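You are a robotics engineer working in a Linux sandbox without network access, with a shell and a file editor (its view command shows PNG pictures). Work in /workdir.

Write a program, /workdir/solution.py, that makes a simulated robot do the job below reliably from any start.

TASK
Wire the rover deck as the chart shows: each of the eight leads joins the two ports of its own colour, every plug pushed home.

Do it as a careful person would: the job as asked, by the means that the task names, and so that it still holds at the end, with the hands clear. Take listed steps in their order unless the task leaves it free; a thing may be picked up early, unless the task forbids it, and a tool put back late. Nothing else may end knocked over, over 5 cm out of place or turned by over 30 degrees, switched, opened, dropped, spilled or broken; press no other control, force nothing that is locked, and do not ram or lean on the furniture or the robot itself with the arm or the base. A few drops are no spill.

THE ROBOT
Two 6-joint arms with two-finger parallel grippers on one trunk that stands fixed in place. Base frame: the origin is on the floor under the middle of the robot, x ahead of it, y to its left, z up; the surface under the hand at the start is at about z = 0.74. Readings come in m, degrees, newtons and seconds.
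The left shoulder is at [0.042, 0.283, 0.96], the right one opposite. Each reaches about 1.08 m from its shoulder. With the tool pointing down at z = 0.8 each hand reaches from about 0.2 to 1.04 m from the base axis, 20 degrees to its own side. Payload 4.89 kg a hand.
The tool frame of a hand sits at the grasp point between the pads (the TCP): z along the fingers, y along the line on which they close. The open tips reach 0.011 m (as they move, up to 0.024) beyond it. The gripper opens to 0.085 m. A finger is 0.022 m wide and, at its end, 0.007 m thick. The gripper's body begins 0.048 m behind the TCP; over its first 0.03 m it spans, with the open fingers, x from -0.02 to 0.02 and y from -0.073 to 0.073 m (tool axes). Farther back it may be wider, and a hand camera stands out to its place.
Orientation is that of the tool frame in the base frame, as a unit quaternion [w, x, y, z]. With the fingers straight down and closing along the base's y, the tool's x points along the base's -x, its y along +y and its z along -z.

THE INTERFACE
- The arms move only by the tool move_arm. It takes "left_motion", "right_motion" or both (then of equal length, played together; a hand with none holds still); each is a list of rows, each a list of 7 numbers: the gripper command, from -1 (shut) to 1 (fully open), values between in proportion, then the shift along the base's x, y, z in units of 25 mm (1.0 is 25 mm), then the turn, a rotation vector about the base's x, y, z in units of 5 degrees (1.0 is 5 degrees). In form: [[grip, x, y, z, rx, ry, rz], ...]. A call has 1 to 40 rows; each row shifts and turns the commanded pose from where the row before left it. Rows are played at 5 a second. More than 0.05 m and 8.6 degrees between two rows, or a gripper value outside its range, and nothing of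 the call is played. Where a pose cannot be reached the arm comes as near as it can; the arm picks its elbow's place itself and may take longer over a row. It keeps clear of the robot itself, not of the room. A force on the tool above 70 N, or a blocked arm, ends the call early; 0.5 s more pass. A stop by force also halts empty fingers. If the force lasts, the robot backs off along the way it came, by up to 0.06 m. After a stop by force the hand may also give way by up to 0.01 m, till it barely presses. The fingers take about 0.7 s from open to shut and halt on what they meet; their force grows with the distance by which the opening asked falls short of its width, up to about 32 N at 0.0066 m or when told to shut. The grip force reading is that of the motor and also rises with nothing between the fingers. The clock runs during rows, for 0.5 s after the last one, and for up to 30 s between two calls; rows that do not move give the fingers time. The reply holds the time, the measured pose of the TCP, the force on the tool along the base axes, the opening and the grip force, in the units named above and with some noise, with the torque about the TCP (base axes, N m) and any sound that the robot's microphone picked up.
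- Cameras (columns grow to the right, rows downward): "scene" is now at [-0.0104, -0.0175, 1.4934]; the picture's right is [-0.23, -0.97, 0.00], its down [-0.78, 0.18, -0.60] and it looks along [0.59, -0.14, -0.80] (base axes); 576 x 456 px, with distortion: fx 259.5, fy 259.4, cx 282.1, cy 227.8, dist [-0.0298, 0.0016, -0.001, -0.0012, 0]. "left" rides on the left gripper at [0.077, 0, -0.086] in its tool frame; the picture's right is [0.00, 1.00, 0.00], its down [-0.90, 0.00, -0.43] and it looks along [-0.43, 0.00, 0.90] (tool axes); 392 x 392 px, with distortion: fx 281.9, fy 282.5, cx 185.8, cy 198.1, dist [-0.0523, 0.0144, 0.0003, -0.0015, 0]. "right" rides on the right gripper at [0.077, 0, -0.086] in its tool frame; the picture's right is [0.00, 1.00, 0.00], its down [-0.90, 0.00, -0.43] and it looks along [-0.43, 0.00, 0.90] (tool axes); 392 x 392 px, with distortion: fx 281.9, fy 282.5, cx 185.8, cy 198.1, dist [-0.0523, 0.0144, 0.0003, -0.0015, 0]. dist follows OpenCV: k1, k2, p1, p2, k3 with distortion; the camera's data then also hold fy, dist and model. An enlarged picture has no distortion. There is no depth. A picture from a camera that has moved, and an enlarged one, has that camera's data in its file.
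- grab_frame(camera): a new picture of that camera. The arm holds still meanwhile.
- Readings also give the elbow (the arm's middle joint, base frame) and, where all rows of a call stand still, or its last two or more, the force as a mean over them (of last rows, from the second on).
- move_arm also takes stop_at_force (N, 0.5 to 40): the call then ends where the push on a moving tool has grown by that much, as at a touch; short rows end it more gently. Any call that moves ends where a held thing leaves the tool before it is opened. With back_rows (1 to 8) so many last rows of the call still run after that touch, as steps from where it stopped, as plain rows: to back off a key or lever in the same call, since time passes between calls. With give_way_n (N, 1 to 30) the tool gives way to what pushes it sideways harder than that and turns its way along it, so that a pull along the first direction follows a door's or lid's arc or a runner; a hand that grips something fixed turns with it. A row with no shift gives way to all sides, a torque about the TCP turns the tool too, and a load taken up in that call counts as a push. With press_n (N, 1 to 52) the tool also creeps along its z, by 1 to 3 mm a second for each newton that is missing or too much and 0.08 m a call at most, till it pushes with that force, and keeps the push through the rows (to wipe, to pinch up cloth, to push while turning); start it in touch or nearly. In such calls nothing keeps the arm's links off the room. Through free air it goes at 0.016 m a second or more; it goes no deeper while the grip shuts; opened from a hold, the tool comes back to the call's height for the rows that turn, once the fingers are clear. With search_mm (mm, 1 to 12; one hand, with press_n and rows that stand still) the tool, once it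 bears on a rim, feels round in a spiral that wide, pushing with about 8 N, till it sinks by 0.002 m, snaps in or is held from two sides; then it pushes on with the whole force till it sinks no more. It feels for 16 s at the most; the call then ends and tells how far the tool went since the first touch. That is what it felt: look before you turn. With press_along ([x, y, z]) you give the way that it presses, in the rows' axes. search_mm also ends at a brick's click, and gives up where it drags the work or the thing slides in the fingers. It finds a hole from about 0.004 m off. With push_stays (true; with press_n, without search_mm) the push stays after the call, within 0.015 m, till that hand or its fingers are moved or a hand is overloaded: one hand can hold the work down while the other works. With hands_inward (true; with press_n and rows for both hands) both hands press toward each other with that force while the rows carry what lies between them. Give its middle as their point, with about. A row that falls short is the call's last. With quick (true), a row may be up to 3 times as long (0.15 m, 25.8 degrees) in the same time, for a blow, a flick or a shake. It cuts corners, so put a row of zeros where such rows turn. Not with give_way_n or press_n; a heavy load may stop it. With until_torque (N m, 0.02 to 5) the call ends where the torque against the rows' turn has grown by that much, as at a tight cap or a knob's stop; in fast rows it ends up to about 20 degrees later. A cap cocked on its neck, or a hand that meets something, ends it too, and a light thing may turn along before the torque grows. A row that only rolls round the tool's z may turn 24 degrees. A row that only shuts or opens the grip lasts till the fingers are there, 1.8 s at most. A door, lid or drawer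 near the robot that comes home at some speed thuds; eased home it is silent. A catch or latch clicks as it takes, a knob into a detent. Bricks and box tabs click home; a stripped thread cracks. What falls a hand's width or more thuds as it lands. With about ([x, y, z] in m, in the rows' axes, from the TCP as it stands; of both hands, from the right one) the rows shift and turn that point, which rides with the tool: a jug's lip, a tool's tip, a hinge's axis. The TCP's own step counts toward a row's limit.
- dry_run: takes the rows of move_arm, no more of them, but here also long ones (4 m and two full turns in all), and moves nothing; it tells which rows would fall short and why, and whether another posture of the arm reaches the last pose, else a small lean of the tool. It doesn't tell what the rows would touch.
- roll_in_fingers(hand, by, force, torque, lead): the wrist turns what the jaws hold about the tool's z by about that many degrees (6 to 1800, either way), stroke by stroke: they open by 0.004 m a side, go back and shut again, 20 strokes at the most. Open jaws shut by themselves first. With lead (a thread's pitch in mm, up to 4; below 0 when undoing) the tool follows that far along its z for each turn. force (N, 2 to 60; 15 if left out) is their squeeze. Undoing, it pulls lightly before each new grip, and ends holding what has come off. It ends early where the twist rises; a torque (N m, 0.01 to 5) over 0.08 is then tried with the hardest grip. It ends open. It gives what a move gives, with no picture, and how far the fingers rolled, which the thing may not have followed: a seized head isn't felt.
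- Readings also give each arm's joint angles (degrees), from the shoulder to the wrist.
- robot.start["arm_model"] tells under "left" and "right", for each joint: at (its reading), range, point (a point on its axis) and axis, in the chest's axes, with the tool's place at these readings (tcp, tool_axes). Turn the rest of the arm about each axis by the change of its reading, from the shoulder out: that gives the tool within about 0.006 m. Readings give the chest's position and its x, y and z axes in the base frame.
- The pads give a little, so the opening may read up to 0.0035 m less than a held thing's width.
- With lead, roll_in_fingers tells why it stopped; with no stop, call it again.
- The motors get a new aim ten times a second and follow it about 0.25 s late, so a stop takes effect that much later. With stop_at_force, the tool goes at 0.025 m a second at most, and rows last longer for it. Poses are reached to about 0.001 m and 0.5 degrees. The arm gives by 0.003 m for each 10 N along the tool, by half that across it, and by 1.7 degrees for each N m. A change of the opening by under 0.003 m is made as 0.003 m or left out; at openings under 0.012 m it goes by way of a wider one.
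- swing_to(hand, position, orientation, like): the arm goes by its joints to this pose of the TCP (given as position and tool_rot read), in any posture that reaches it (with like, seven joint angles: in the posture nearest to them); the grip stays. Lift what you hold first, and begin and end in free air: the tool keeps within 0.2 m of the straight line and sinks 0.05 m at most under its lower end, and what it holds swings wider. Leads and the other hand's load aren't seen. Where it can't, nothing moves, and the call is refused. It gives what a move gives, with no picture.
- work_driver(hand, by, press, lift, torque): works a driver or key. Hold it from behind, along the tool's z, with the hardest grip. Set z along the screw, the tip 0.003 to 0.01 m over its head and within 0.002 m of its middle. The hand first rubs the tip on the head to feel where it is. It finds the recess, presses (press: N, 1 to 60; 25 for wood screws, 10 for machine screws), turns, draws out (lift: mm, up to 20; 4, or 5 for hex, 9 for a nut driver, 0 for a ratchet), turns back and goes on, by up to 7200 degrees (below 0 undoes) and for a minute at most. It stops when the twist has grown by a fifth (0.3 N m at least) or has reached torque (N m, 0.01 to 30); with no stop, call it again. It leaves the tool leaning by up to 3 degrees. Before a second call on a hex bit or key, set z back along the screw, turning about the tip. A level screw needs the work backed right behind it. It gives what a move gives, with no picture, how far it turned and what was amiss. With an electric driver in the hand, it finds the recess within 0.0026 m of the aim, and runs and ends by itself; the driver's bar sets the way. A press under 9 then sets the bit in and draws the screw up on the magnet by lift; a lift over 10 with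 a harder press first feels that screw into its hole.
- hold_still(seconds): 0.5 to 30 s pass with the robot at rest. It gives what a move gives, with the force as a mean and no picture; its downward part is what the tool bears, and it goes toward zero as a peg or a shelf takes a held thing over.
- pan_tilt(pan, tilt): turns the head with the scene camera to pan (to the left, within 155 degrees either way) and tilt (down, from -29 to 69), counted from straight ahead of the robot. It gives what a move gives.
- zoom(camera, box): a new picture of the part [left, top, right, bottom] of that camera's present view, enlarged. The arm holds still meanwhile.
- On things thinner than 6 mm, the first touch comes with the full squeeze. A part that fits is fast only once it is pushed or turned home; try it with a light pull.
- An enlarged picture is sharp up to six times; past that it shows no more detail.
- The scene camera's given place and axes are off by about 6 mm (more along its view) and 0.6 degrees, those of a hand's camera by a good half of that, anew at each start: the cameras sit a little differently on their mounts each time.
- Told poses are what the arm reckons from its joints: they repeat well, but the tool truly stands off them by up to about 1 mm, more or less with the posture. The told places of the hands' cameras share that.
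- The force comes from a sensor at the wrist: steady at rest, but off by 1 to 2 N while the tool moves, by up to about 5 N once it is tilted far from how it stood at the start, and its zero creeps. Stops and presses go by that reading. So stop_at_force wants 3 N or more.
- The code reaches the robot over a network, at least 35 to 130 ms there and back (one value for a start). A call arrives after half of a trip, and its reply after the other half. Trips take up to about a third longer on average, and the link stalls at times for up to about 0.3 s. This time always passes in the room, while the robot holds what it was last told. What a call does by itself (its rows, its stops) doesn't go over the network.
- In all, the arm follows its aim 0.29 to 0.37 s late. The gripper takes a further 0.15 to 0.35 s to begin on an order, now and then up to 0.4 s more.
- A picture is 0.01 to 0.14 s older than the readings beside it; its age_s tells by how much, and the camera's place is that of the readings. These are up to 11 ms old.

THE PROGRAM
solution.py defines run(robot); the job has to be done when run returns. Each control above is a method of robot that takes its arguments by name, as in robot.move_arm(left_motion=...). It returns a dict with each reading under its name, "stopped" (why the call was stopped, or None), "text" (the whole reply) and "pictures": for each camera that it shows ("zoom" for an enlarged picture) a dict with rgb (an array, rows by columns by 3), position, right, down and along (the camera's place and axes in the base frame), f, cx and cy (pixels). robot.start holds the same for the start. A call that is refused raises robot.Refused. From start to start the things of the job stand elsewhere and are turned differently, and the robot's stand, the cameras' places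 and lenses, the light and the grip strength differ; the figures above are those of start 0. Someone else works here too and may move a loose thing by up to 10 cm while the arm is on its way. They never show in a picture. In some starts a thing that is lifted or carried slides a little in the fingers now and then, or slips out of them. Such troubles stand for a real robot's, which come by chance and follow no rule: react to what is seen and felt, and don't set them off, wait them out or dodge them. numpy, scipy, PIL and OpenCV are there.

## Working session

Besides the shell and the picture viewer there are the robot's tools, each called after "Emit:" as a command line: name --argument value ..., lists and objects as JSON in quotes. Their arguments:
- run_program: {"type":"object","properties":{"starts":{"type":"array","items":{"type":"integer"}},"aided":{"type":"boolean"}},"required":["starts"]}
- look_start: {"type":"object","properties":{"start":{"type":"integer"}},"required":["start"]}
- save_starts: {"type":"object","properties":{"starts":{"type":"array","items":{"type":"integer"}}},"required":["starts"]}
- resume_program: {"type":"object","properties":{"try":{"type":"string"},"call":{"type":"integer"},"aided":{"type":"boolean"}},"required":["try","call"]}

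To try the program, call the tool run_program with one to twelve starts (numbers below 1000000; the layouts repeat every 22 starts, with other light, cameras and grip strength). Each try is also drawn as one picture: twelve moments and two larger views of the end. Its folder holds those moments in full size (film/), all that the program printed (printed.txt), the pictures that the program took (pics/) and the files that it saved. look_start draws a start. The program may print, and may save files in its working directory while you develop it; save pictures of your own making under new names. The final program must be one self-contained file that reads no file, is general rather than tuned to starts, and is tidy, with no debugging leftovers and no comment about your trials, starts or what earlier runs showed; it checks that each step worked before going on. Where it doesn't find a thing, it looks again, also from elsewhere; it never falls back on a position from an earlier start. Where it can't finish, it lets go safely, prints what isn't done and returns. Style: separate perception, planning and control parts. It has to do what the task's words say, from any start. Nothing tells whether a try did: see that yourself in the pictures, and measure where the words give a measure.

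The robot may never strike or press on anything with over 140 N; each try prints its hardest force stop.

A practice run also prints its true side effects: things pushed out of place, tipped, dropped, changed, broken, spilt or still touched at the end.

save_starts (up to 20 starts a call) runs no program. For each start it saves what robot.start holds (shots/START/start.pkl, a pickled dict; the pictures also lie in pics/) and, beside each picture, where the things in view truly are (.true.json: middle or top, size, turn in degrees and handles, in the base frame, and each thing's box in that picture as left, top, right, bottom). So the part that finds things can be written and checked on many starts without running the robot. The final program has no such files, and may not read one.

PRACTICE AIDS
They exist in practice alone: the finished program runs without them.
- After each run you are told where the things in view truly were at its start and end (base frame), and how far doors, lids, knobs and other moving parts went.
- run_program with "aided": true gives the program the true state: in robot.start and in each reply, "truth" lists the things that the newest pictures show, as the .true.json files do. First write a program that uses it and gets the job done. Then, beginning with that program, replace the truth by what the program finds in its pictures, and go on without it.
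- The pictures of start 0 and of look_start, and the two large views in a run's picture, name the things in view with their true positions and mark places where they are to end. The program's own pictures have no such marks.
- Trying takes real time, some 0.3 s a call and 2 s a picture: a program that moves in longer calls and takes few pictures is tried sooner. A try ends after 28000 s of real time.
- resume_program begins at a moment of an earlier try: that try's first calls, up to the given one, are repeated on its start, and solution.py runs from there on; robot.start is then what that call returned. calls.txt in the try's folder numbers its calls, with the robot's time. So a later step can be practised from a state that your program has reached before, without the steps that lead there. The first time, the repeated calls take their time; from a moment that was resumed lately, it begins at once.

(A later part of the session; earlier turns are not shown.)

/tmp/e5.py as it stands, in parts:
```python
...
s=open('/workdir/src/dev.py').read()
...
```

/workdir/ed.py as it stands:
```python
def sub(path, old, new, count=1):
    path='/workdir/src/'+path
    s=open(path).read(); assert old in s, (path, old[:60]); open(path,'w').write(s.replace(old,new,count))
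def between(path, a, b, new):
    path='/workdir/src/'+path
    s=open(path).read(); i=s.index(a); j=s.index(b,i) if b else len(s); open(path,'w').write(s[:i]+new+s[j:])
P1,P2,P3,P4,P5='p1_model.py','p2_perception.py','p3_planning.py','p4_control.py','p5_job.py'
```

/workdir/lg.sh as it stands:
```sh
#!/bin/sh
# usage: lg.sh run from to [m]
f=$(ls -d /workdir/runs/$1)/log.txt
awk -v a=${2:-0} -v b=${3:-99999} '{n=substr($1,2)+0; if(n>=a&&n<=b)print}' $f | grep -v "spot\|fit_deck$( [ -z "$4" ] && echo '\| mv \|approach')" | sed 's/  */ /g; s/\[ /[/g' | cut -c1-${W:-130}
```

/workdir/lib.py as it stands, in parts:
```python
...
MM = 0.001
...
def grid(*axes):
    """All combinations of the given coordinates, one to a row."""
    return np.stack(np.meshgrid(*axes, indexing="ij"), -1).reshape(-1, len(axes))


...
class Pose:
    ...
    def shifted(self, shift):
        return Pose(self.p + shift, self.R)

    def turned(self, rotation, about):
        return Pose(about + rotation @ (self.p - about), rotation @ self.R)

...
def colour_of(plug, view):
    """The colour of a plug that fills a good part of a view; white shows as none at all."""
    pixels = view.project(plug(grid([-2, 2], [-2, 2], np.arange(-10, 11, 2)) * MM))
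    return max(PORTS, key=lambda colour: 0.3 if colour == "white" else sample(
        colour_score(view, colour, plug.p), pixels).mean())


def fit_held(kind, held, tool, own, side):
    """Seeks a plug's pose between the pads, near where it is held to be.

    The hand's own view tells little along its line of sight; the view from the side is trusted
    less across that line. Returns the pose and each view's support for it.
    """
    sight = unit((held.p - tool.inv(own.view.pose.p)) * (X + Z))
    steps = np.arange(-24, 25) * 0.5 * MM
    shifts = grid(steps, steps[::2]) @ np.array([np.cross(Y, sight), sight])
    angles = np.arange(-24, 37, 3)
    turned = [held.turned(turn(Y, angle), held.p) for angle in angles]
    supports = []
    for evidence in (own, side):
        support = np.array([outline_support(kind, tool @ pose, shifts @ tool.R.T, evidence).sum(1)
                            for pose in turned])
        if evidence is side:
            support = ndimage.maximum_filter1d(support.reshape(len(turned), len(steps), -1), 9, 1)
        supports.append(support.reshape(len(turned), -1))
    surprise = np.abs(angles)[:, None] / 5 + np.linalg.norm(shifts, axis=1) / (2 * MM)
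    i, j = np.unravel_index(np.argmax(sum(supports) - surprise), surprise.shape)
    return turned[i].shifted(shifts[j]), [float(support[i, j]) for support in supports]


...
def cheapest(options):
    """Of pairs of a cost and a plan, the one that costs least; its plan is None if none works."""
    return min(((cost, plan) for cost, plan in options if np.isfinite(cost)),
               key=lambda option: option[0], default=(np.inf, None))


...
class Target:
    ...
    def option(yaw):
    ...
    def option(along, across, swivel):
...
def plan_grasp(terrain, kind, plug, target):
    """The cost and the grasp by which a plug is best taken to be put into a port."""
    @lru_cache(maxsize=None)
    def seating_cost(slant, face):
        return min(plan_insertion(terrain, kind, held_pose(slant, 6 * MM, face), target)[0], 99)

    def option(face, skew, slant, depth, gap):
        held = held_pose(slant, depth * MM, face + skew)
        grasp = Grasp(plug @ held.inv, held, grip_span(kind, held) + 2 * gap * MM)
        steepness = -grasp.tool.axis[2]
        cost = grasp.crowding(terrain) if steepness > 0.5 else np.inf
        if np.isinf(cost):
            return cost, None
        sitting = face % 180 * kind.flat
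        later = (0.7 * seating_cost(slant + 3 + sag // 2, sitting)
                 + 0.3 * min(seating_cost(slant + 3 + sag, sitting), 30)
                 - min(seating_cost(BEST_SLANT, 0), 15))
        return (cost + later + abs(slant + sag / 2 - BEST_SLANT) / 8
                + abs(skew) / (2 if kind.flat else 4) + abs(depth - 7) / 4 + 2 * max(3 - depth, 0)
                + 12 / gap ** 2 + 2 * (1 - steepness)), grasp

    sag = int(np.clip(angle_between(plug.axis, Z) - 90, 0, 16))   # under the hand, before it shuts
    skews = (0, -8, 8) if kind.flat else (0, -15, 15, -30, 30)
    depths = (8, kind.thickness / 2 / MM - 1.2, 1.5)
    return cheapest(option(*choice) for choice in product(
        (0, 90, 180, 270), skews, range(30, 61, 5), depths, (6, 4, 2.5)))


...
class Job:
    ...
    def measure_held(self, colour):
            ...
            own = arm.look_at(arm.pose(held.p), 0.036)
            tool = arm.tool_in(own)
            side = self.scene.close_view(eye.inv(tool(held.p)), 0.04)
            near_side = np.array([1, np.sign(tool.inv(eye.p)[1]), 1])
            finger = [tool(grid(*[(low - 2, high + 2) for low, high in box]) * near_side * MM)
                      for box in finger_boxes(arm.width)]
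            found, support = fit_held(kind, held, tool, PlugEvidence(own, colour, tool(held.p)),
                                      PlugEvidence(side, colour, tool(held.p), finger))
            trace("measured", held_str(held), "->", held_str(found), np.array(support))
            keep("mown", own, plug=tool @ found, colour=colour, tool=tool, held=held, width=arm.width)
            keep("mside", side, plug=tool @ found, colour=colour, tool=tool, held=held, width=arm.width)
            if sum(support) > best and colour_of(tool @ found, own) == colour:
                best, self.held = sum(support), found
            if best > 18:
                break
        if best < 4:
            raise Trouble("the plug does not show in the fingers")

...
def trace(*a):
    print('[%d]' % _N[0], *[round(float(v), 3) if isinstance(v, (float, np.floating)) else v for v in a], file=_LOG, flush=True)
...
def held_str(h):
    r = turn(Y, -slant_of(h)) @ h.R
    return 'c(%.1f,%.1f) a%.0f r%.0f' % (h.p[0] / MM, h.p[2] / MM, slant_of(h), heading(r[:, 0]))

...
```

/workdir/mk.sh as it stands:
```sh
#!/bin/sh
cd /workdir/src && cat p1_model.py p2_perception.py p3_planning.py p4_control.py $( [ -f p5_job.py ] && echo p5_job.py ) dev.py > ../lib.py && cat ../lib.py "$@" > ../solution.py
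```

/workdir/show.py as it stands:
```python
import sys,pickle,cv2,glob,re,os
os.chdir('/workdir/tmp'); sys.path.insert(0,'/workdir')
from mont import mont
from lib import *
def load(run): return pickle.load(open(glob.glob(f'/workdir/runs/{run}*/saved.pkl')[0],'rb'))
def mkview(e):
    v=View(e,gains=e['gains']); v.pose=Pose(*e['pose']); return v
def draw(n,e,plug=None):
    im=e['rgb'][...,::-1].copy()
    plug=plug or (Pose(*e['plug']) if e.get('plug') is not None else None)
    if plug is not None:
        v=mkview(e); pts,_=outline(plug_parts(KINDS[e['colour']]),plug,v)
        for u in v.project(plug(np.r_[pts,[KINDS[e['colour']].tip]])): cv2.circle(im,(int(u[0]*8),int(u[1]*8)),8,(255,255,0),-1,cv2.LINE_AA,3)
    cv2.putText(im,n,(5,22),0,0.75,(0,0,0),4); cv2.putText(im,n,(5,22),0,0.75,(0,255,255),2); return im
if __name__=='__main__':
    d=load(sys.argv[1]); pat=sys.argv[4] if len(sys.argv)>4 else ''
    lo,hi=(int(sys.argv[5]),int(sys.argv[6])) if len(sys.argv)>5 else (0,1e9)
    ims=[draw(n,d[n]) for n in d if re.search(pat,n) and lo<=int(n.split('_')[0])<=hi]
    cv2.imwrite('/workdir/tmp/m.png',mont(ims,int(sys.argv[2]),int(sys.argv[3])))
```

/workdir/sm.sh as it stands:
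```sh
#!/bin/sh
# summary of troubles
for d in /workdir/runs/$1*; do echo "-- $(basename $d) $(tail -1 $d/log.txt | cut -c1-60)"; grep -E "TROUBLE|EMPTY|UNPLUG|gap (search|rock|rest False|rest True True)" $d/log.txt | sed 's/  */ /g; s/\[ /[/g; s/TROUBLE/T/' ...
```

```bash
cd /workdir; ./sm.sh 032 30
```

```text
-- 032_start11009 [580] real time 1047.494 cpu 80.041
[104] gap search [-0.8 -0.4 2.6] 
[105] gap rock [-0.8 -0.3 -0.9] 
[106] gap rock [-1.5 0.2 -3.1] 
[107] gap rest False False [-1.3 0.3 -3.1] 
[112] T purple the plug sits badly in the fingers
[191] gap rock [-0.1 0.8 5.3] 
[192] gap rock [-0.6 1. -2.1] snap
[352] gap search [-2.9 -0.3 0.7] snap
-- 032_start1222 [503] real time 930.788 cpu 64.582
[89] T purple the plug sits badly in the fingers
[200] gap rock [-0.6 -0.4 9.2] 
[201] gap rock [-0.9 -0.5 9.2] 
[202] gap rest False True [-1. 0. 9.3] 
[212] gap rock [-1.5 0.6 0.9] snap
[297] gap rock [-0.1 -0. 0.3] snap
-- 032_start1333 [519] real time 911.961 cpu 73.027
[144] gap search [-1.9 -0.2 0.6] snap
[235] gap rock [0.2 0.3 4.1] 
[236] gap rock [-0.6 -0. -1.7] snap
[264] gap search [-1.2 -0. 0.5] snap
-- 032_start1555 [466] real time 835.035 cpu 64.333
[158] gap rock [-0.6 0.4 -0.1] snap
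-- 032_start1666 [503] real time 866.41 cpu 65.878
[264] gap search [-1.6 0.5 -0.4] snap
-- 032_start1888 [510] real time 955.771 cpu 70.048
[182] gap rock [-1.4 0. 9.9] 
[183] gap rock [-1.4 -1. 9.8] 
[184] gap rest False True [-0.5 -0.2 9.7] 
-- 032_start440 [533] real time 947.916 cpu 73.877
[146] gap rock [-1. -0.1 -1.7] snap
-- 032_start4414 [517] real time 918.779 cpu 72.321
[159] gap rock [-0.1 -0.6 0.2] snap
-- 032_start555 [528] real time 994.344 cpu 72.818
[209] gap rock [-0.8 -0.3 -3. ] 
[210] gap rock [-0.6 -0.3 -3.1] 
[211] gap rest False False [-0.3 -0.2 -3.2] 
[216] T pink the plug sits badly in the fingers
-- 032_start7710 [552] real time 1051.65 cpu 75.173
[98] gap search [5.8 2.7 6.4] 
[99] gap rock [5.9 1.5 6. ] 
[100] gap rock [6.1 1.2 5.8] 
[101] gap rest False True [7.1 1.3 5.8] 
[106] T purple the plug sits badly in the fingers
[160] gap search [0.1 0.2 -0.5] snap
-- 032_start777 [574] real time 984.341 cpu 79.975
[104] gap search [-2.9 0.3 -2.5] snap
[132] gap search [-2.9 -0.1 0.8] snap
[278] gap search [-4.6 0.3 -3.3] snap
[454] gap rock [-0.8 0.5 0.1] snap
-- 032_start9903 [613] real time 1227.832 cpu 79.416
[224] gap search [4.5 -0.6 0.3] 
[225] gap rock [4.5 -0.7 -0.2] 
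[226] gap rock [4.3 -0.5 -0.3] 
[227] gap rest False False [4.3 -0.5 -0.2] 
[238] gap rock [0.1 -0.2 1. ] 
[239] gap rock [-0.6 -0.3 0.8] 
[240] gap rest False False [0.8 0.5 0.9] 
[245] T pink the plug sits badly in the fingers
[275] gap search [-1.9 0.1 -0.1] snap
[427] gap search [-4. -1.2 0.3] 
[428] gap rock [-8.1 0.2 -13. ] 
[429] gap rock [-7.2 0.3 -13.1] 
[430] gap rest False False [-4.4 0.3 -13.1] 
[440] gap rock [-2.1 -0.2 -8.7] 
[441] gap rock [-2.7 -0.2 -8.7] 
[442] gap rest False False [-1.1 -0.1 -8.2] 
[452] gap rock [-1.2 0.4 -5.4] 
[453] gap rock [-1.8 0.4 -5.4] 
[454] gap rest False False [-0.5 0.5 -5.2] 
[456] T orange the plug does not go in
```

```bash
cd /workdir && cat > pushes.py <<'EOF'
import re,sys,glob,numpy as np
rows=[]
for f in sorted(sum([glob.glob(f'/workdir/runs/{r}*/log.txt') for r in sys.argv[1].split(',')],[])):
    cur=None; w=None
    for l in open(f):
        if '==== PLUG' in l: c=l.split()[3]+('0' if l.count(',') else '1'); cur=None
        m=re.search(r' w ([\d.]+)',l)
        if m: w=m.group(1)
        if '] measured ' in l:
            meas=re.sub(r' +',' ',l.split('->')[1].strip()); meas=re.sub(r'\[ ?(-?\d+)\.\d* +(-?\d+)\.\d* *\]',r's\1/\2',meas)
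            if cur is not None and 'after' not in cur: cur['after']=meas
        m=re.search(r'\] gap (.*?) \[(.*?)\] *(.*)',l)
        if m:
            if m.group(1)=='touch': cur=dict(run=f[18:-8][5:],n=l.split()[0],c=c,meas=meas,w=w,st=[]); rows.append(cur)
            cur['st'].append((m.group(1),np.array(m.group(2).split(),float),m.group(3)))
easy=[r for r in rows if any(s[0] in('plain','touch') and 'snap' in s[2] for s in r['st'])]
print(len(rows),'pushes',len(easy),'plain')
for k,names in (('barrel','ye bl or re gr'),('flat','pu pi'),('white','wh')):
    e=[r for r in easy if r['c'][:2] in names]; a=np.array([[r['st'][0][1][2],r['st'][1][1][2],r['st'][0][1][2]-r['st'][1][1][2]] for r in e])
    print(k,len(e),'of',sum(r['c'][:2] in names for r in rows),'touch',np.percentile(a[:,0],[0,10,50,90,100]).round(1),'end',np.percentile(a[:,1],[0,10,50,90,100]).round(1),'travel',np.percentile(a[:,2],[0,10,50,90,100]).round(1))
if len(sys.argv)>2:
  for r in rows:
    if not any(r is e for e in easy): print(r['run'],r['n'],r['c'],r['w'],r['meas'],'|',' '.join('%s(%.1f,%.1f)%s'%(s[0][0]+s[0][1],s[1][0],s[1][2],'*'*('snap' in s[2])) for s in r['st'] if s[0][:4]!='rest'),'|',r.get('after',''))
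EOF
python3 pushes.py 032 v
```

```text
202 pushes 175 plain
barrel 117 of 123 touch [ 6.2  7.   8.1  9.7 11.4] end [-0.9  0.   0.5  1.1  2. ] travel [ 5.4  6.6  7.4  9.1 11.4]
flat 38 of 53 touch [ 5.1  6.6  7.5  9.1 10.2] end [-0.3 -0.1  0.4  1.1  1.3] travel [ 5.3  6.7  6.9  8.3 10.1]
white 20 of 26 touch [ 8.   9.9 11.2 13.2 13.9] end [-0.2  0.1  0.8  1.7  2. ] travel [ 7.2  9.1 10.  12.1 13.4]
11009 [99] purple0 17.5 c(-6.7,28.8) a45 r-8 s19/42 | to(0.6,9.3) pl(-0.3,7.4) se(-0.8,2.6) ro(-0.8,-0.9) ro(-1.5,-3.1) | c(-12.9,20.9) a39 r-8 s22/44
11009 [189] purple1 10.0 c(-4.0,25.1) a43 r82 s9/41 | to(0.0,6.0) pl(-0.0,5.5) ro(-0.1,5.3) ro(-0.6,-2.1)* | 
11009 [347] blue0 11.9 c(-1.4,26.3) a60 r0 s28/41 | to(-0.4,10.0) pl(-0.3,10.1) se(-2.9,0.7)* | 
1222 [198] white1 11.8 c(-8.3,32.5) a35 r0 s15/6 | to(-0.1,9.3) pl(-0.4,9.1) ro(-0.6,9.2) ro(-0.9,9.2) | c(-2.3,22.1) a41 r0 s-3/22
1222 [210] white1 11.8 c(-2.3,22.1) a41 r0 s-3/22 | to(-0.3,13.2) pl(-1.4,4.8) ro(-1.5,0.9)* | 
1222 [295] blue0 11.8 c(-6.8,28.8) a51 r0 s38/47 | to(-0.4,9.3) pl(0.1,4.4) ro(-0.1,0.3)* | 
1333 [139] purple1 9.9 c(-2.5,21.9) a35 r90 s47/34 | to(0.3,9.6) pl(0.3,9.7) se(-1.9,0.6)* | 
1333 [233] pink0 17.3 c(-4.6,28.7) a50 r-8 s49/40 | to(-0.4,8.2) pl(-0.6,6.9) ro(0.2,4.1) ro(-0.6,-1.7)* | 
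1333 [259] pink1 9.9 c(-1.5,25.4) a55 r90 s42/42 | to(1.0,9.2) pl(1.0,9.2) se(-1.2,0.5)* | 
1555 [156] white0 12.0 c(-3.7,24.5) a45 r0 s8/28 | to(-0.7,10.7) pl(-0.9,5.5) ro(-0.6,-0.1)* | 
1666 [259] pink1 10.1 c(-2.0,25.1) a52 r90 s40/42 | to(-0.1,9.1) pl(-0.1,9.0) se(-1.6,-0.4)* | 
1888 [180] white1 12.0 c(-10.7,29.5) a26 r0 s16/10 | to(0.1,10.6) pl(-0.3,10.5) ro(-1.4,9.9) ro(-1.4,9.8) | c(-3.0,20.2) a41 r0 s4/19
440 [144] white0 12.0 c(-3.3,24.8) a45 r0 s27/37 | to(-2.0,11.8) pl(-2.0,5.6) ro(-1.0,-1.7)* | 
4414 [157] white0 12.1 c(-2.7,24.0) a48 r0 s24/17 | to(1.3,13.6) pl(2.0,5.3) ro(-0.1,0.2)* | 
555 [207] pink0 17.3 c(-6.4,29.1) a45 r-8 s22/50 | to(-0.8,6.5) pl(-0.2,4.7) ro(-0.8,-3.0) ro(-0.6,-3.1) | c(-12.4,21.2) a36 r-8 s21/40
7710 [93] purple0 16.8 c(-4.7,28.1) a42 r0 s33/35 | to(-0.3,9.5) pl(-1.0,8.5) se(5.8,6.4) ro(5.9,6.0) ro(6.1,5.8) | c(-4.8,25.6) a60 r0 s30/33
7710 [155] purple1 19.5 c(-6.9,26.3) a39 r0 s27/26 | to(0.3,9.3) pl(-2.0,8.2) se(0.1,-0.5)* | 
777 [99] purple0 16.7 c(-6.2,28.0) a45 r0 s36/45 | to(-0.1,9.5) pl(-1.1,7.2) se(-2.9,-2.5)* | 
777 [127] purple1 10.0 c(-1.1,21.6) a35 r90 s14/28 | to(0.4,9.5) pl(-0.4,8.8) se(-2.9,0.8)* | 
777 [273] pink0 16.7 c(-6.1,28.3) a45 r0 s34/32 | to(-0.2,9.2) pl(-1.3,7.2) se(-4.6,-3.3)* | 
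777 [452] red0 11.9 c(-2.0,26.4) a50 r0 s44/43 | to(0.0,12.3) pl(-0.1,4.5) ro(-0.8,0.1)* | 
9903 [219] pink0 17.7 c(-6.8,28.2) a50 r8 s43/40 | to(-0.4,9.7) pl(-0.7,9.0) se(4.5,0.3) ro(4.5,-0.2) ro(4.3,-0.3) | c(-12.7,23.7) a32 r8 s39/36
9903 [236] pink0 17.1 c(-12.7,23.7) a32 r8 s39/36 | to(0.5,9.6) pl(0.3,6.7) ro(0.1,1.0) ro(-0.6,0.8) | c(-15.8,15.7) a26 r8 s42/31
9903 [270] pink0 17.1 c(-3.7,20.9) a35 r0 s36/23 | to(0.0,9.2) pl(-0.0,9.2) se(-1.9,-0.1)* | 
9903 [422] orange1 11.9 c(9.1,25.4) a35 r0 s22/10 | to(-0.8,16.2) pl(-4.2,11.4) se(-4.0,0.3) ro(-8.1,-13.0) ro(-7.2,-13.1) | c(13.6,18.8) a14 r0 s15/2
9903 [438] orange1 11.9 c(13.6,18.8) a14 r0 s15/2 | to(-0.6,-5.0) pl(-0.9,-7.3) ro(-2.1,-8.7) ro(-2.7,-8.7) | c(8.4,16.8) a14 r0 s18/1
9903 [450] orange1 11.9 c(8.4,16.8) a14 r0 s18/1 | to(0.7,-4.0) pl(0.3,-5.0) ro(-1.2,-5.4) ro(-1.8,-5.4) | 
```

```bash
cd /workdir && cat > flats.py <<'EOF'
import re,sys,glob,numpy as np
for f in sorted(sum([glob.glob(f'/workdir/runs/{r}*/log.txt') for r in sys.argv[1].split(',')],[])):
    L=open(f).read().split('==== PLUG')
    for part in L[1:]:
        c=part.split()[0]
        if c not in('purple','pink'): continue
        lines=part.split('\n'); 
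        try: i=[k for k,l in enumerate(lines) if '] measured' in l][0]
        except IndexError: continue
        gs=[(float(l.split()[2]),re.search(r"'(.*?)'",l).group(1),lines[k-1]) for k,l in enumerate(lines[:i]) if '] grasp' in l and 'None' not in l]
        g=gs[-1] if len(gs)<2 or gs[-1][0]<gs[-2][0] else gs[-2]
        ws=[float(m.group(1)) for l in lines[:i] for m in [re.search(r' w ([\d.]+)',l)] if m][-3:]
        r=int(g[1].split('r')[-1]); sk=(r+45)%90-45
        if sk==0 and min(abs(ws[-1]-17),abs(ws[-1]-9.9))<0.35: continue
        res=[re.sub(r' +',' ',l.split('gap')[1]) for l in lines if '] gap' in l][:2]
        print(f[14:-8].replace('_start',':'),c[:2],lines[0].count(','),g[1].split()[-1],g[2].split('yaw')[-1][:30],ws,lines[i].split('->')[1].split()[2],res[-1][:34])
EOF
python3 flats.py 032,021
```

```text
021:1029 pu 0 r0  -99 pitch 26 roll 17 0.842 [17.6, 17.6, 17.6] r0  26 [0.51 1.64 0.57] 1 snap
021:11009 pu 1 r-8  172 pitch 1 roll 1 0.859 [17.5, 17.5, 17.5] r0  26 [ 3.93 -0.67 -1.73] 2 snap
021:11009 pi 1 r-8  140 pitch 7 roll 0 0.87 [17.5, 17.5, 17.5] r0  26 [ 1.41 -0.87 -0.65] 1 snap
021:33019 pi 1 r8  -1 pitch -1 roll 1 0.855 [16.8, 17.2, 17.2] r0  26 [-0.49 -0.08 1.23] 2 snap
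021:4414 pu 1 r-8  176 pitch 1 roll 1 0.834 [17.6, 17.6, 17.6] r0  30 [-1.54 0.75 -3.28] 1 Traceback (most recent call last):
  File "/workdir/flats.py", line 11, in <module>
    g=gs[-1] if len(gs)<2 or gs[-1][0]<gs[-2][0] else gs[-2]
      ~~^^^^
IndexError: list index out of range
```

```bash
cd /workdir && sed -i 's/        g=gs\[-1\] if/        if not gs: continue\n        g=gs[-1] if/' flats.py && python3 flats.py 032,021,020 | cut -c1-130
```

```text
020:13 pu 1 r0  -180 pitch -1 roll 1 0.851 [17.5, 17.5, 17.5] r0  30 [-0.38 1.15 -2.05] 2 snap
020:13 pi 1 r-8  -178 pitch -0 roll -0 0.857 [17.5, 17.2, 17.2] r0  26 [-1.86 0.76 -0.21] 1 snap
020:18 pu 1 r8  -180 pitch 2 roll -1 0.836 [17.6, 17.6, 17.6] r0  30 [-0.94 -0.13 0.38] 2 snap
020:19 pi 1 r8  -1 pitch -0 roll 1 0.868 [17.7, 17.3, 17.3] r0  26 [ 0.79 -0.41 -1.51] 2 snap
020:3 pu 0 r-82  -103 pitch 15 roll 71 0.873 [9.9, 9.9, 9.9] r-90  26 [-0.85 -0.4 0.88] 1 snap
020:3 pi 0 r90  -110 pitch -0 roll -88 0.852 [10.5, 9.9, 10.5] r90  26 [-1.13 0.17 0.48] 1 snap
021:1029 pu 0 r0  -99 pitch 26 roll 17 0.842 [17.6, 17.6, 17.6] r0  26 [0.51 1.64 0.57] 1 snap
021:11009 pu 1 r-8  172 pitch 1 roll 1 0.859 [17.5, 17.5, 17.5] r0  26 [ 3.93 -0.67 -1.73] 2 snap
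021:11009 pi 1 r-8  140 pitch 7 roll 0 0.87 [17.5, 17.5, 17.5] r0  26 [ 1.41 -0.87 -0.65] 1 snap
021:33019 pi 1 r8  -1 pitch -1 roll 1 0.855 [16.8, 17.2, 17.2] r0  26 [-0.49 -0.08 1.23] 2 snap
021:4414 pu 1 r-8  176 pitch 1 roll 1 0.834 [17.6, 17.6, 17.6] r0  30 [-1.54 0.75 -3.28] 1 
021:9903 pi 1 r8  2 pitch -1 roll 2 0.859 [17.7, 17.7, 17.7] r0  30 [ 0.72 -0.21 -1.51] 1 
032:11009 pu 1 r-8  172 pitch 1 roll 1 0.863 [17.5, 17.5, 17.5] r-8  plain [-0.3 -1.1 7.4] 
032:11009 pu 0 r82  -40 pitch 23 roll -88 0.844 [10.5, 10.0, 10.0] r82  plain [-0. 0.7 5.5] 
032:1222 pi 1 r0  172 pitch 1 roll -1 0.812 [17.0, 16.6, 16.6] r0  plain [-0.5 0.3 0.8] snap
032:1333 pi 1 r-8  -177 pitch -0 roll -1 0.856 [17.6, 17.6, 17.6] r-8  plain [-0.6 0.2 6.9] 
032:1666 pi 0 r90  -105 pitch -1 roll -88 0.835 [10.5, 10.5, 10.5] r90  plain [-0.1 -0.2 9. ] 
032:1888 pu 1 r8  -180 pitch -1 roll -2 0.841 [17.5, 17.5, 17.5] r8  plain [-0.3 -0.1 0.6] snap
032:4414 pu 1 r-8  176 pitch -0 roll 0 0.846 [17.6, 17.6, 17.6] r-8  plain [ 0. -0.3 0.2] snap
032:4414 pu 0 r-82  -124 pitch 26 roll 69 0.886 [9.9, 9.9, 9.9] r-90  plain [-0.6 0.2 0.3] snap
032:555 pi 1 r-8  -174 pitch -0 roll 2 0.853 [17.5, 17.5, 17.5] r-8  plain [-0.2 -0.5 4.7] 
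032:555 pi 0 r90  -103 pitch -1 roll -88 0.846 [10.3, 10.0, 10.3] r90  plain [-0.4 0.8 -0.2] snap
032:7710 pu 0 r0  -102 pitch 28 roll 30 0.862 [19.9, 19.5, 19.5] r0  plain [-2. -1.2 8.2] 
032:777 pu 1 r-8  -175 pitch -1 roll 2 0.845 [17.3, 17.3, 17.3] r0  plain [-1.1 0.1 7.2] 
032:9903 pi 1 r8  2 pitch -1 roll 2 0.863 [17.7, 17.7, 17.7] r8  plain [-0.7 -0. 9. ] 
```

```bash
cd /workdir && W=150 ./lg.sh 032_start1222 178 208 | grep -v gap; W=150 ./lg.sh 032_start1888 160 192 | grep -v gap;  W=150 ./lg.sh 032_start9903 400 450 | grep -v gap; cat show2.py | head -30
```

```text
[179] located white [-3.5 -122.8 49.3] yaw 89 pitch -1 roll -36 0.489
[185] located white [67.6 -209.4 16.2] yaw -123 pitch 39 roll -16 0.783
[185] grasp 1.002 ('c(-2.9,21.6) a35 r0', 24, [43.0, 14.0, -13.0]) cable 9
[192] measured c(-2.9,21.6) a35 r0 -> c(-2.0,21.0) a38 r0 [3.84 11.66]
[195] measured c(-2.9,21.6) a35 r0 -> c(-8.3,32.5) a35 r0 [15.49 6.86]
[195] insertion cable -21 lean 180
[207] measured c(-8.3,32.5) a35 r0 -> c(-2.3,22.1) a41 r0 [-3.94 22.59]
[207] insertion cable -21 lean 180
[164] located white [71.9 -209.3 15.8] yaw -126 pitch 38 roll -10 0.8
[164] grasp 1.041 ('c(-2.9,21.6) a35 r0', 24, [45.0, 16.0, -8.0]) cable 9
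[171] measured c(-2.9,21.6) a35 r0 -> c(-3.1,20.2) a38 r0 [0.72 16.02]
[174] measured c(-2.9,21.6) a35 r0 -> c(-1.9,21.1) a38 r0 [1.09 15.21]
[177] measured c(-2.9,21.6) a35 r0 -> c(-10.7,29.5) a26 r0 [16.03 10.97]
[177] insertion cable -21 lean 165
[189] measured c(-10.7,29.5) a26 r0 -> c(-3.0,20.2) a41 r0 [4.92 19.73]
[189] insertion cable -21 lean 165
[402] ==== PLUG orange [1] 796.6
[412] located orange [138. 228.2 11.6] yaw 99 pitch 29 roll 6 0.849
[412] grasp 0.836 ('c(-2.9,21.6) a35 r0', 24, [-75.0, 25.0, 6.0]) cable 6
[419] measured c(-2.9,21.6) a35 r0 -> c(9.1,25.4) a35 r0 [22.89 10.78]
[419] insertion cable 45 lean 135
[435] measured c(9.1,25.4) a35 r0 -> c(13.6,18.8) a14 r0 [15.46 2.63]
[435] insertion cable 45 lean 135
[447] measured c(13.6,18.8) a14 r0 -> c(8.4,16.8) a14 r0 [18.6 1.81]
[447] insertion cable 45 lean 135
import sys
from show import *
# usage: cols height run:regex ...
ims=[]
for spec in sys.argv[3:]:
    run,pat=spec.split(':',1); d=load(run)
    ims+=[draw(n,d[n]) for n in d if re.search(pat,n)]
cv2.imwrite('/workdir/tmp/m.png',mont(ims,int(sys.argv[1]),int(sys.argv[2])))
```

```bash
cd /workdir && python3 show2.py 6 260 '032_start1222:(192|195|207)_m' '032_start1888:(171|177|189)_m' '032_start9903:(419|435|447)_m'
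```

```text
(no output)
```

View /workdir/tmp/m.png

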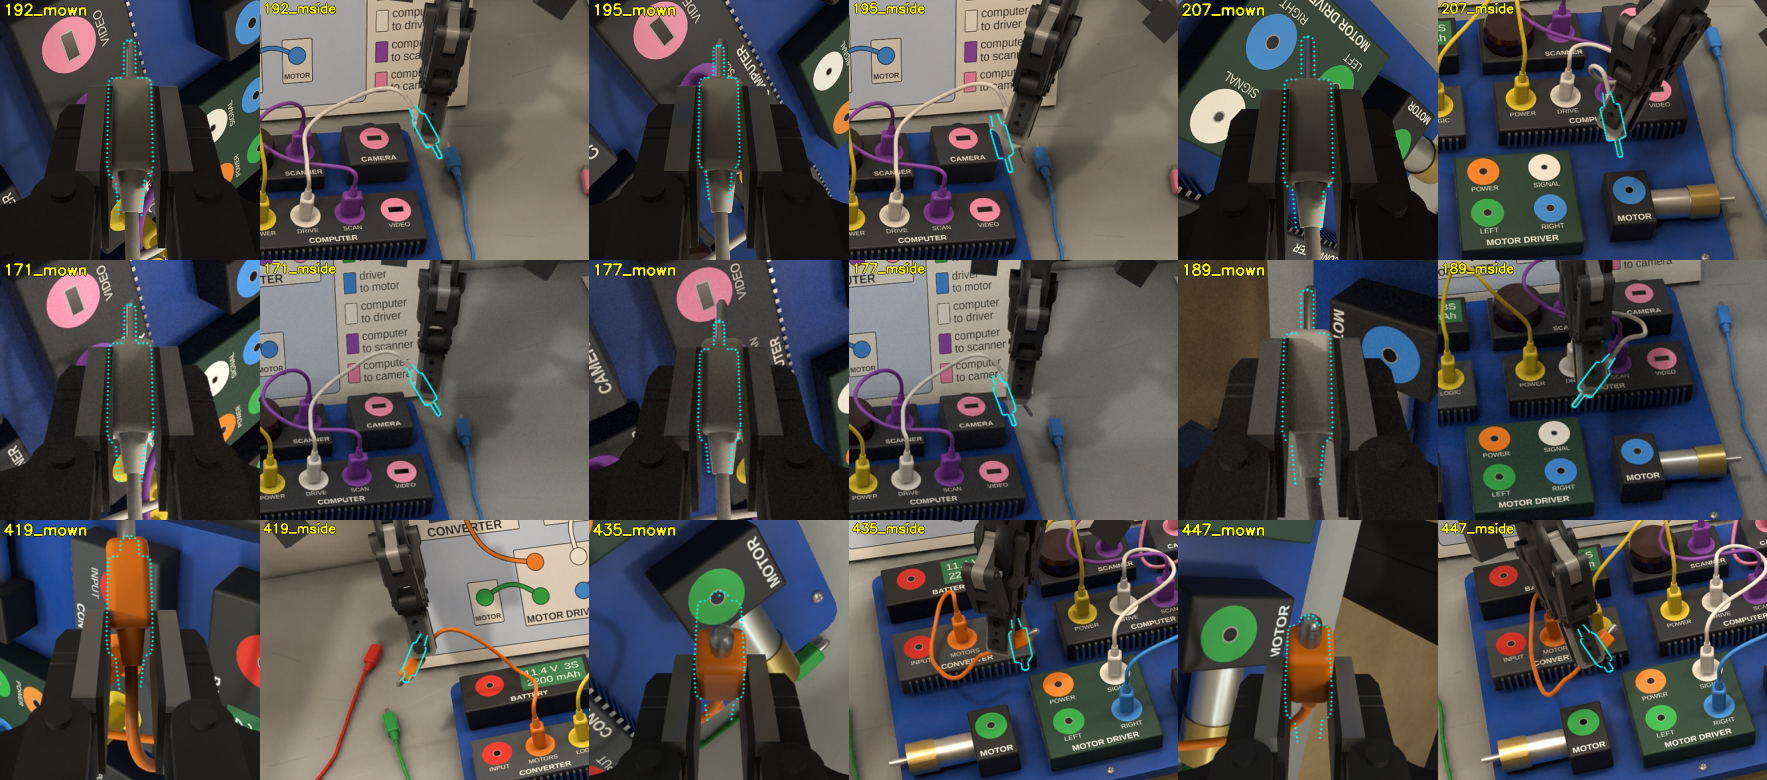

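```bash
cd /workdir && cat > shifts.py <<'EOF'
import re,sys,glob,numpy as np
R=[]
for f in sorted(sum([glob.glob(f'/workdir/runs/{r}*/log.txt') for r in sys.argv[1].split(',')],[])):
    for part in open(f).read().split('==== PLUG')[1:]:
        c=part.split()[0]; first=part.split('] gap')[0]
        ms=re.findall(r'\[(\d+)\] measured c\((.*?),(.*?)\) a(\S+) r\S+ -> c\((.*?),(.*?)\) a(\S+) r\S+ \[ *(\S+) +(\S+?) *\]',first)
        if not ms: continue
        m=np.array(ms[-1],float); a=np.radians(m[3]); d=m[4:6]-m[1:3]
        gaps=re.findall(r'\] gap .*',part); ok=any('snap' in g for g in gaps[:2])
        R.append((c,f[14:-8].replace('_start',':'),int(m[0]),d@[np.sin(a),np.cos(a)],d@[np.cos(a),-np.sin(a)],m[6]-m[3],m[7],m[8],len(ms),ok))
for w in (False,True):
    A=np.array([r[3:9] for r in R if (r[0]=='white')==w]); print(len(A))
    for k,n in enumerate('along across angle own side'.split()): print(' ',n,np.percentile(A[:,k],[0,1,5,25,50,75,95,99,100]).round(1))
for r in R:
    if abs(r[3])>5 or abs(r[4])>5 or r[8]>1 or r[6]+r[7]<35: print(r[0][:2],r[1],r[2],*np.round(r[3:9]).astype(int),r[9])
EOF
python3 shifts.py 019,020,021,032; cat t_held.py
```

```text
650
  along [-3.4 -1.7 -1.  -0.1  0.5  1.   2.   5.1 10.8]
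  across [-3.7 -2.5 -2.  -1.  -0.2  0.1  1.2  3.2 11.7]
  angle [-36.   -4.5   0.    0.    0.    3.    6.   12.   21. ]
  own [-1.8  0.1  0.4 13.9 37.9 48.4 55.2 57.8 62.6]
  side [-1.1  0.3  0.4 23.3 35.9 42.  50.1 54.4 62.3]
97
  along [-8.7 -2.3 -1.3 -0.2  0.4  1.   2.4  5.9  8.7]
  across [-10.9 -10.9  -9.4  -0.8   0.1   1.3   2.8   4.3   4.7]
  angle [-36.  -36.   -6.6   0.    0.    3.    3.    9.8  30. ]
  own [-2.1 -0.1  0.1  0.5  8.5 19.1 25.3 30.  30.8]
  side [-0.2  0.   0.2  6.9 19.8 25.2 32.6 42.1 42.6]
ye 019:0 32 1 1 0 1 0 1 True
ye 019:0 55 0 0 3 1 0 1 True
pu 019:0 85 1 -1 0 0 0 1 True
pu 019:0 108 1 0 0 0 0 1 True
wh 019:0 132 0 -1 0 0 0 1 True
wh 019:0 161 5 -10 -12 0 0 3 False
wh 019:0 215 -2 -2 -6 0 0 1 True
pi 019:0 261 0 -1 0 0 0 1 True
pi 019:0 302 0 0 0 0 0 1 True
bl 019:0 348 0 0 0 0 1 1 True
bl 019:0 389 0 1 3 0 0 1 True
or 019:0 413 0 0 0 1 0 1 True
or 019:0 436 1 -1 3 1 0 1 True
re 019:0 466 1 1 0 1 0 1 True
re 019:0 489 1 -1 3 1 0 1 True
gr 019:0 542 0 1 0 1 0 1 True
gr 019:0 583 -1 0 3 0 1 1 True
ye 019:10 32 0 1 0 1 0 1 True
ye 019:10 55 5 3 9 1 0 1 True
pu 019:10 85 1 -2 0 0 0 1 False
pu 019:10 121 2 4 -6 0 0 1 True
wh 019:10 151 0 -2 0 0 0 1 True
wh 019:10 180 -1 1 3 0 0 1 True
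pi 019:10 226 0 -1 0 0 0 1 True
pi 019:10 249 0 0 0 0 0 1 True
bl 019:10 295 1 -1 0 1 0 1 True
bl 019:10 336 0 0 3 0 0 1 True
or 019:10 360 0 0 0 1 0 1 True
or 019:10 383 1 -2 6 1 1 1 True
re 019:10 413 1 1 0 0 0 1 True
re 019:10 436 2 -1 3 1 0 1 True
gr 019:10 466 1 0 0 0 0 1 True
gr 019:10 507 -1 0 3 0 0 1 True
ye 019:11 32 0 -1 0 1 0 1 True
ye 019:11 55 1 -1 3 0 0 1 True
pu 019:11 85 2 -1 0 1 1 1 True
pu 019:11 108 5 0 -3 1 0 1 True
wh 019:11 166 3 0 3 0 0 1 True
wh 019:11 199 0 1 3 0 0 1 True
pi 019:11 245 1 -1 0 0 0 1 True
pi 019:11 268 5 1 6 1 0 1 True
bl 019:11 299 1 0 0 1 0 1 True
bl 019:11 322 0 1 3 1 0 1 True
or 019:11 352 2 0 0 1 0 1 True
or 019:11 375 0 -1 3 1 0 1 True
re 019:11 399 1 -1 0 1 0 1 True
re 019:11 422 1 0 3 1 0 1 True
gr 019:11 452 0 -1 0 1 1 1 True
gr 019:11 493 0 1 6 1 0 1 True
ye 019:14 39 0 0 0 1 0 1 True
ye 019:14 62 0 -2 0 0 0 1 True
pu 019:14 98 0 -1 0 0 0 1 False
pu 019:14 132 -1 1 -3 0 0 1 True
pu 019:14 173 1 -1 0 0 0 1 True
wh 019:14 197 0 0 3 0 0 1 True
wh 019:14 236 1 1 3 0 0 3 True
pi 019:14 282 0 0 0 0 0 1 True
pi 019:14 305 2 -1 0 0 0 1 True
bl 019:14 329 1 -1 0 0 0 1 True
bl 019:14 370 1 2 3 0 0 1 True
or 019:14 394 0 0 0 1 1 1 True
or 019:14 417 3 2 3 0 0 1 True
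re 019:14 441 0 0 0 0 1 1 True
re 019:14 464 0 -1 3 0 0 1 True
gr 019:14 510 0 0 0 0 1 1 True
gr 019:14 551 -1 0 3 0 0 1 True
ye 019:15 32 0 0 0 1 0 1 True
ye 019:15 55 -1 -2 3 1 0 1 True
pu 019:15 85 0 -1 0 0 1 1 True
pu 019:15 108 1 0 -3 0 0 1 True
wh 019:15 132 0 -1 0 0 0 1 True
wh 019:15 167 -1 1 -3 0 0 3 True
pi 019:15 197 2 -1 0 0 0 1 True
pi 019:15 220 2 -2 0 0 0 1 True
bl 019:15 250 0 0 0 0 1 1 True
bl 019:15 291 2 2 0 0 0 1 True
or 019:15 315 -1 0 0 1 1 1 True
or 019:15 338 -1 0 6 1 1 1 True
re 019:15 362 0 -1 0 0 1 1 True
re 019:15 385 1 -1 9 1 1 1 True
gr 019:15 415 -1 -1 0 0 0 1 True
gr 019:15 456 0 0 0 0 0 1 True
ye 019:5 32 0 -1 0 0 0 1 True
ye 019:5 55 -2 -1 3 0 1 1 True
pu 019:5 85 0 -1 0 0 0 1 True
pu 019:5 112 0 1 0 0 0 1 True
wh 019:5 136 0 -1 0 0 0 1 True
wh 019:5 165 -9 5 -36 0 0 1 False
wh 019:5 204 0 1 0 0 0 1 True
pi 019:5 234 2 -2 -3 0 0 1 True
pi 019:5 257 4 2 6 0 0 1 True
bl 019:5 303 1 -1 3 0 1 1 True
bl 019:5 344 -1 1 3 0 0 1 True
or 019:5 368 1 -1 0 0 1 1 True
or 019:5 391 0 -1 3 1 1 1 True
re 019:5 421 0 0 0 0 0 1 True
re 019:5 444 0 0 3 1 1 1 True
gr 019:5 475 -1 -1 0 0 0 1 True
gr 019:5 520 0 0 3 0 1 1 True
ye 019:6 32 0 0 0 1 1 1 True
ye 019:6 55 -1 1 6 0 0 1 True
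pu 019:6 85 1 -1 0 1 0 1 True
pu 019:6 108 0 0 0 1 0 1 True
wh 019:6 154 0 0 0 0 0 1 True
wh 019:6 177 0 0 3 0 0 1 True
pi 019:6 201 1 -1 0 0 0 1 True
pi 019:6 242 0 -1 0 1 0 1 True
bl 019:6 272 1 0 0 1 0 1 True
bl 019:6 313 -1 1 3 1 0 1 True
or 019:6 337 -1 0 0 1 1 1 True
or 019:6 360 0 0 0 1 0 1 True
re 019:6 384 0 0 0 0 1 1 True
re 019:6 407 0 1 6 0 0 1 True
gr 019:6 453 -1 0 0 0 1 1 True
gr 019:6 494 0 -1 3 0 0 1 True
ye 019:7 32 0 -1 0 0 0 1 True
ye 019:7 55 -1 -1 6 0 0 1 True
pu 019:7 85 0 0 0 1 0 1 True
pu 019:7 108 1 1 0 0 0 1 True
wh 019:7 132 0 0 3 0 0 1 True
wh 019:7 165 0 2 0 0 0 1 True
pi 019:7 211 0 0 0 1 0 1 True
pi 019:7 234 1 0 3 0 0 1 True
bl 019:7 280 1 -1 0 0 0 1 True
bl 019:7 321 1 2 0 0 0 1 True
or 019:7 345 1 -1 0 0 1 1 True
or 019:7 368 1 0 3 1 0 1 True
re 019:7 398 0 0 0 0 0 1 True
re 019:7 421 1 0 6 1 1 1 True
gr 019:7 467 0 -1 0 0 0 1 False
gr 019:7 521 0 0 3 0 1 1 True
ye 019:8 38 0 -2 0 1 1 1 True
ye 019:8 61 -3 12 -36 1 0 1 False
pu 019:8 261 1 -1 0 0 0 1 True
pu 019:8 288 1 1 0 0 0 1 True
wh 019:8 327 0 -1 0 0 0 2 True
wh 019:8 356 1 1 3 0 0 1 True
pi 019:8 402 0 0 0 0 0 1 True
pi 019:8 429 2 0 0 0 1 1 True
bl 019:8 475 0 0 0 0 0 1 True
bl 019:8 516 1 1 3 0 0 1 True
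or 019:8 540 0 -1 0 1 1 1 True
or 019:8 565 1 -1 3 1 0 1 True
re 019:8 595 0 -1 0 1 0 1 True
re 019:8 618 1 -1 0 1 0 1 True
gr 019:8 664 0 -1 0 1 1 1 False
gr 019:8 722 1 0 6 1 0 1 True
ye 019:8 780 1 -2 0 1 1 1 False
ye 019:8 827 0 -1 -3 1 0 1 False
ye 019:8 935 0 -1 0 1 1 1 False
ye 019:8 975 1 -1 0 1 1 1 False
ye 019:9 32 0 -1 0 1 1 1 True
ye 019:9 55 -1 2 3 1 0 1 True
pu 019:9 91 0 1 0 0 1 1 True
pu 019:9 116 -1 -1 -3 0 1 1 True
pu 019:9 141 0 0 0 0 0 1 True
wh 019:9 165 3 -10 30 0 0 1 False
wh 019:9 189 9 -9 -36 1 0 2 False
wh 019:9 306 0 0 -3 0 0 1 True
wh 019:9 341 0 0 6 0 0 3 True
pi 019:9 463 0 -1 0 0 0 1 True
pi 019:9 490 3 -1 9 0 0 1 True
bl 019:9 514 1 -1 0 0 1 1 True
bl 019:9 555 1 -1 3 0 0 1 True
or 019:9 579 1 -1 3 1 1 1 True
or 019:9 602 0 0 3 1 0 1 True
re 019:9 632 1 0 0 1 0 1 True
re 019:9 655 0 0 3 1 1 1 True
gr 019:9 701 1 0 0 0 1 1 True
gr 019:9 742 1 -1 3 1 1 1 True
wh 020:1 161 -2 3 -3 12 13 1 True
wh 020:12 132 0 0 0 1 24 1 True
wh 020:12 161 0 0 3 4 23 1 True
wh 020:13 181 1 3 0 22 13 1 True
or 020:16 342 11 6 9 25 17 1 True
wh 020:17 187 0 4 0 18 16 1 True
wh 020:18 142 0 1 -3 -2 24 1 True
wh 020:18 165 0 3 0 3 20 1 True
pu 020:19 129 8 1 15 17 32 1 True
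wh 020:19 193 0 0 0 6 21 1 True
wh 020:19 222 -1 4 -3 7 17 1 True
wh 020:4 260 1 1 3 6 25 1 True
wh 020:8 135 0 -1 0 12 22 2 True
wh 020:8 164 1 1 3 10 19 1 True
bl 020:8 302 -3 12 -6 28 -1 1 False
bl 020:8 341 1 1 3 -2 30 1 True
wh 021:1029 161 1 2 3 4 19 1 True
wh 021:11009 197 0 -2 0 8 27 1 True
wh 021:11009 226 0 1 3 8 12 1 True
pu 021:33019 108 7 0 15 28 38 1 True
wh 021:33019 195 1 1 3 10 17 1 True
wh 021:3308 161 -1 2 3 16 13 1 True
pu 021:7710 108 1 1 0 13 11 1 True
wh 021:7710 202 1 3 6 1 18 1 False
wh 021:7710 238 -1 1 3 3 31 1 True
or 021:7710 423 11 3 18 42 33 1 True
wh 021:9903 170 1 -2 0 4 26 1 True
wh 021:9903 199 2 -11 -12 12 8 1 False
wh 032:11009 214 -1 -1 0 4 16 1 True
wh 032:11009 242 0 0 3 4 26 2 True
wh 032:1222 195 6 -11 0 15 7 2 False
wh 032:1555 184 1 1 3 9 15 1 True
wh 032:1888 146 0 0 -3 3 26 1 True
wh 032:1888 177 2 -11 -9 16 11 3 False
wh 032:440 172 0 1 3 18 13 1 True
wh 032:4414 185 0 2 0 15 14 1 True
wh 032:555 140 1 -1 0 8 25 1 True
wh 032:555 171 0 1 3 9 14 1 True
wh 032:7710 189 -1 0 0 5 25 1 True
wh 032:7710 214 1 1 3 3 26 1 True
or 032:7710 411 11 3 21 56 35 1 True
wh 032:777 190 2 0 3 2 23 1 True
wh 032:777 221 0 1 0 2 20 1 True
wh 032:9903 152 0 -2 0 4 28 1 True
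wh 032:9903 183 0 0 3 2 22 1 True
or 032:9903 419 10 8 0 23 11 1 False
from show import *
import multiprocessing as mp
def cases(runs):
    out=[]
    for r in runs:
      for f in sorted(glob.glob(f'/workdir/runs/{r}*/saved.pkl')):
        d=pickle.load(open(f,'rb')); log=open(f[:-9]+'log.txt').read().split('\n')
        for n in d:
            if 'mown' in n:
                k=int(n.split('_')[0]); nxt=[l for l in log if re.match(r'\[(\d+)\] (gap 26|measured|TROUBLE)',l) and int(l[1:l.index(']')])>k][:1]
                out.append((f[14:-10].replace('start','')+':'+str(k),d[n],d[n.replace('mown','mside')],nxt[0] if nxt else ''))
    return out
def evid(a,b):
    own,side=mkview(a),mkview(b); tool,held=Pose(*a['tool']),Pose(*a['held']); c=a['colour']
    near=np.array([1,np.sign(tool.inv(side.pose.p)[1]),1])
    finger=[tool(grid(*[(lo-2,hi+2) for lo,hi in box])*near*MM) for box in finger_boxes(a['width'])]
    return KINDS[c],held,tool,PlugEvidence(own,c,tool(held.p)),PlugEvidence(side,c,tool(held.p),finger)
def one(i):
    name,a,b,nxt=C[i]; args=evid(a,b); found,s=fit_held(*args); old=args[2].inv@Pose(*a['plug'])
    return found,s,old,args[1],args[2]
if __name__=='__main__':
    C=[c for c in cases(sys.argv[1].split(',')) if re.search(sys.argv[2],c[1]['colour']) and slant_of(Pose(*c[1]['held']))>15]
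    with mp.Pool(2) as P: R=P.map(one,range(len(C)))
    ims=[]
    for (name,a,b,nxt),(found,s,old,held,tool) in zip(C,R):
        tip=KINDS[a['colour']].tip; d=np.linalg.norm(found(tip)-old(tip))/MM; da=slant_of(found)-slant_of(old)
        if d>2 or abs(da)>6.5 or sum(s)<float(sys.argv[3]):
            print(name,a['colour'],held_str(held)[:-3],'old',held_str(old)[:-3],'new',held_str(found)[:-3],np.array(s),'snap' in nxt)
            for e in (a,b):
                im=draw('',e,tool@found); u=mkview(e).project(tool(held.p)); h=int(0.04*mkview(e).scale(tool.p))
                if e is b: im=cv2.getRectSubPix(im,(2*h,2*h),tuple(map(float,u)))
                im=cv2.resize(im,(300,300),interpolation=cv2.INTER_CUBIC); cv2.putText(im,name,(5,18),0,0.6,(0,255,255),2); ims.append(im)
    print(len(C),'support pct',np.percentile([r[1] for r in R],[0,5,25,50],axis=0).T)
    if ims: cv2.imwrite('/workdir/tmp/m.png',mont(ims[:32],8,240))
```

```bash
cd /workdir && cat > e.py <<'EOF'
from ed import *
sub(P2,'''    steps = np.arange(-24, 25) * 0.5 * MM
    shifts = grid(steps, steps[::2]) @ np.array([np.cross(Y, sight), sight])
''','''    steps = np.arange(-12, 22.1, 0.5) * MM
    shifts = grid(steps, np.arange(-12, 7) * MM) @ np.array([np.cross(Y, sight), sight])
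''')
sub(P5,'''            if sum(support) > best and colour_of(tool @ found, own) == colour:
                best, self.held = sum(support), found
            if best > 18:
                break
        if best < 4:
''','''            if support > best and colour_of(tool @ found, own) == colour:
                best, self.held = support, found
            if best > 13:
                break
        if best < 6:
''')
sub(P2,'''    less across that line. Returns the pose and each view's support for it.''','''    less across that line. Returns the pose and how well the views bear it out.''')
sub(P2,'''    return turned[i].shifted(shifts[j]), [float(support[i, j]) for support in supports]''','''    trace("   support", [round(float(support[i, j])) for support in supports])
    return turned[i].shifted(shifts[j]), float(0.1 * supports[0][i, j] + supports[1][i, j])''')
sub(P5,'held_str(found), np.array(support))','held_str(found), "[0.0 %.1f]" % support)')
sub(P3,'''    skews = (0, -8, 8) if kind.flat else (0, -15, 15, -30, 30)
    depths = (8, kind.thickness / 2 / MM - 1.2, 1.5)
    return cheapest(option(*choice) for choice in product(
        (0, 90, 180, 270), skews, range(30, 61, 5), depths, (6, 4, 2.5)))
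''','''    if kind.flat:   # the pads square it only against its broad faces
        rolls = [(0, 0), (180, 0), *product((90, 270), (0, -8, 8))]
    else:
        rolls = product((0, 90, 180, 270), (0, -15, 15, -30, 30))
    depths = (8, kind.thickness / 2 / MM - 1.2, 1.5)
    return cheapest(option(*roll, *choice) for roll in rolls
                    for choice in product(range(30, 61, 5), depths, (6, 4, 2.5)))
''')
EOF
python3 e.py && ./mk.sh && sed -i 's/sum(s)<float/s<float/; s/(gap 26|measured|TROUBLE)/(gap 26|gap rest|measured|TROUBLE)/; s/.snap. in nxt/bool(re.search("snap|rest True",nxt))/; s/np.array(s)/round(s)/' t_held.py && time OMP_NUM_THREADS=1 python3 t_held.py 020,021,032 . 13 | cut -c1-140 | tail -40
```

```text
020_16:342 orange c(-5.6,23.4) a35 old c(5.2,29.0) a44 new c(7.6,30.8) a44 44 True
020_17:55 yellow c(-2.9,21.6) a35 old c(-2.7,23.0) a38 new c(-2.5,21.9) a41 26 True
020_8:132 white c(-3.7,24.5) a45 old c(-3.9,23.1) a45  new c(-3.9,23.1) a45 13 False
020_8:302 blue c(-2.2,22.0) a40 old c(4.9,12.3) a34  new c(-1.0,22.9) a40 17 False
021_7710:108 purple c(-2.9,21.6) a35 r old c(-1.1,21.6) a35 r new c(-1.1,21.6) a35 r 12 True
021_9903:199 white c(-4.7,24.1) a40 old c(-11.9,32.4) a28  new c(-3.0,22.8) a43 13 False
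021_9903:211 white c(-11.9,32.4) a28 old c(-13.2,36.5) a25 new c(-13.2,36.5) a25 -5 False
021_9903:214 white c(-11.9,32.4) a28 old c(-6.1,26.8) a22 new c(-6.1,26.8) a22 2 False
032_11009:239 white c(-2.2,22.0) a40 old c(-1.6,21.2) a40 new c(-1.6,21.2) a40 13 False
032_1222:192 white c(-2.9,21.6) a35 old c(-2.0,21.0) a38 new c(-2.0,21.0) a38 12 False
032_1222:195 white c(-2.9,21.6) a35 old c(-8.3,32.5) a35 new c(-2.0,21.0) a38 11 False
032_1888:177 white c(-2.9,21.6) a35 old c(-10.7,29.5) a26 new c(-1.9,21.1) a38 12 False
032_9903:419 orange c(-2.9,21.6) a35 old c(9.1,25.4) a35 new c(12.6,31.6) a50 45 False
032_9903:435 orange c(9.1,25.4) a35 old c(13.6,18.8) a14  new c(13.6,18.8) a14 4 False
601 support pct [-5.11 18.29 33.85 41.36]
real	4m42.548s
user	9m1.895s
sys	0m3.715s
```

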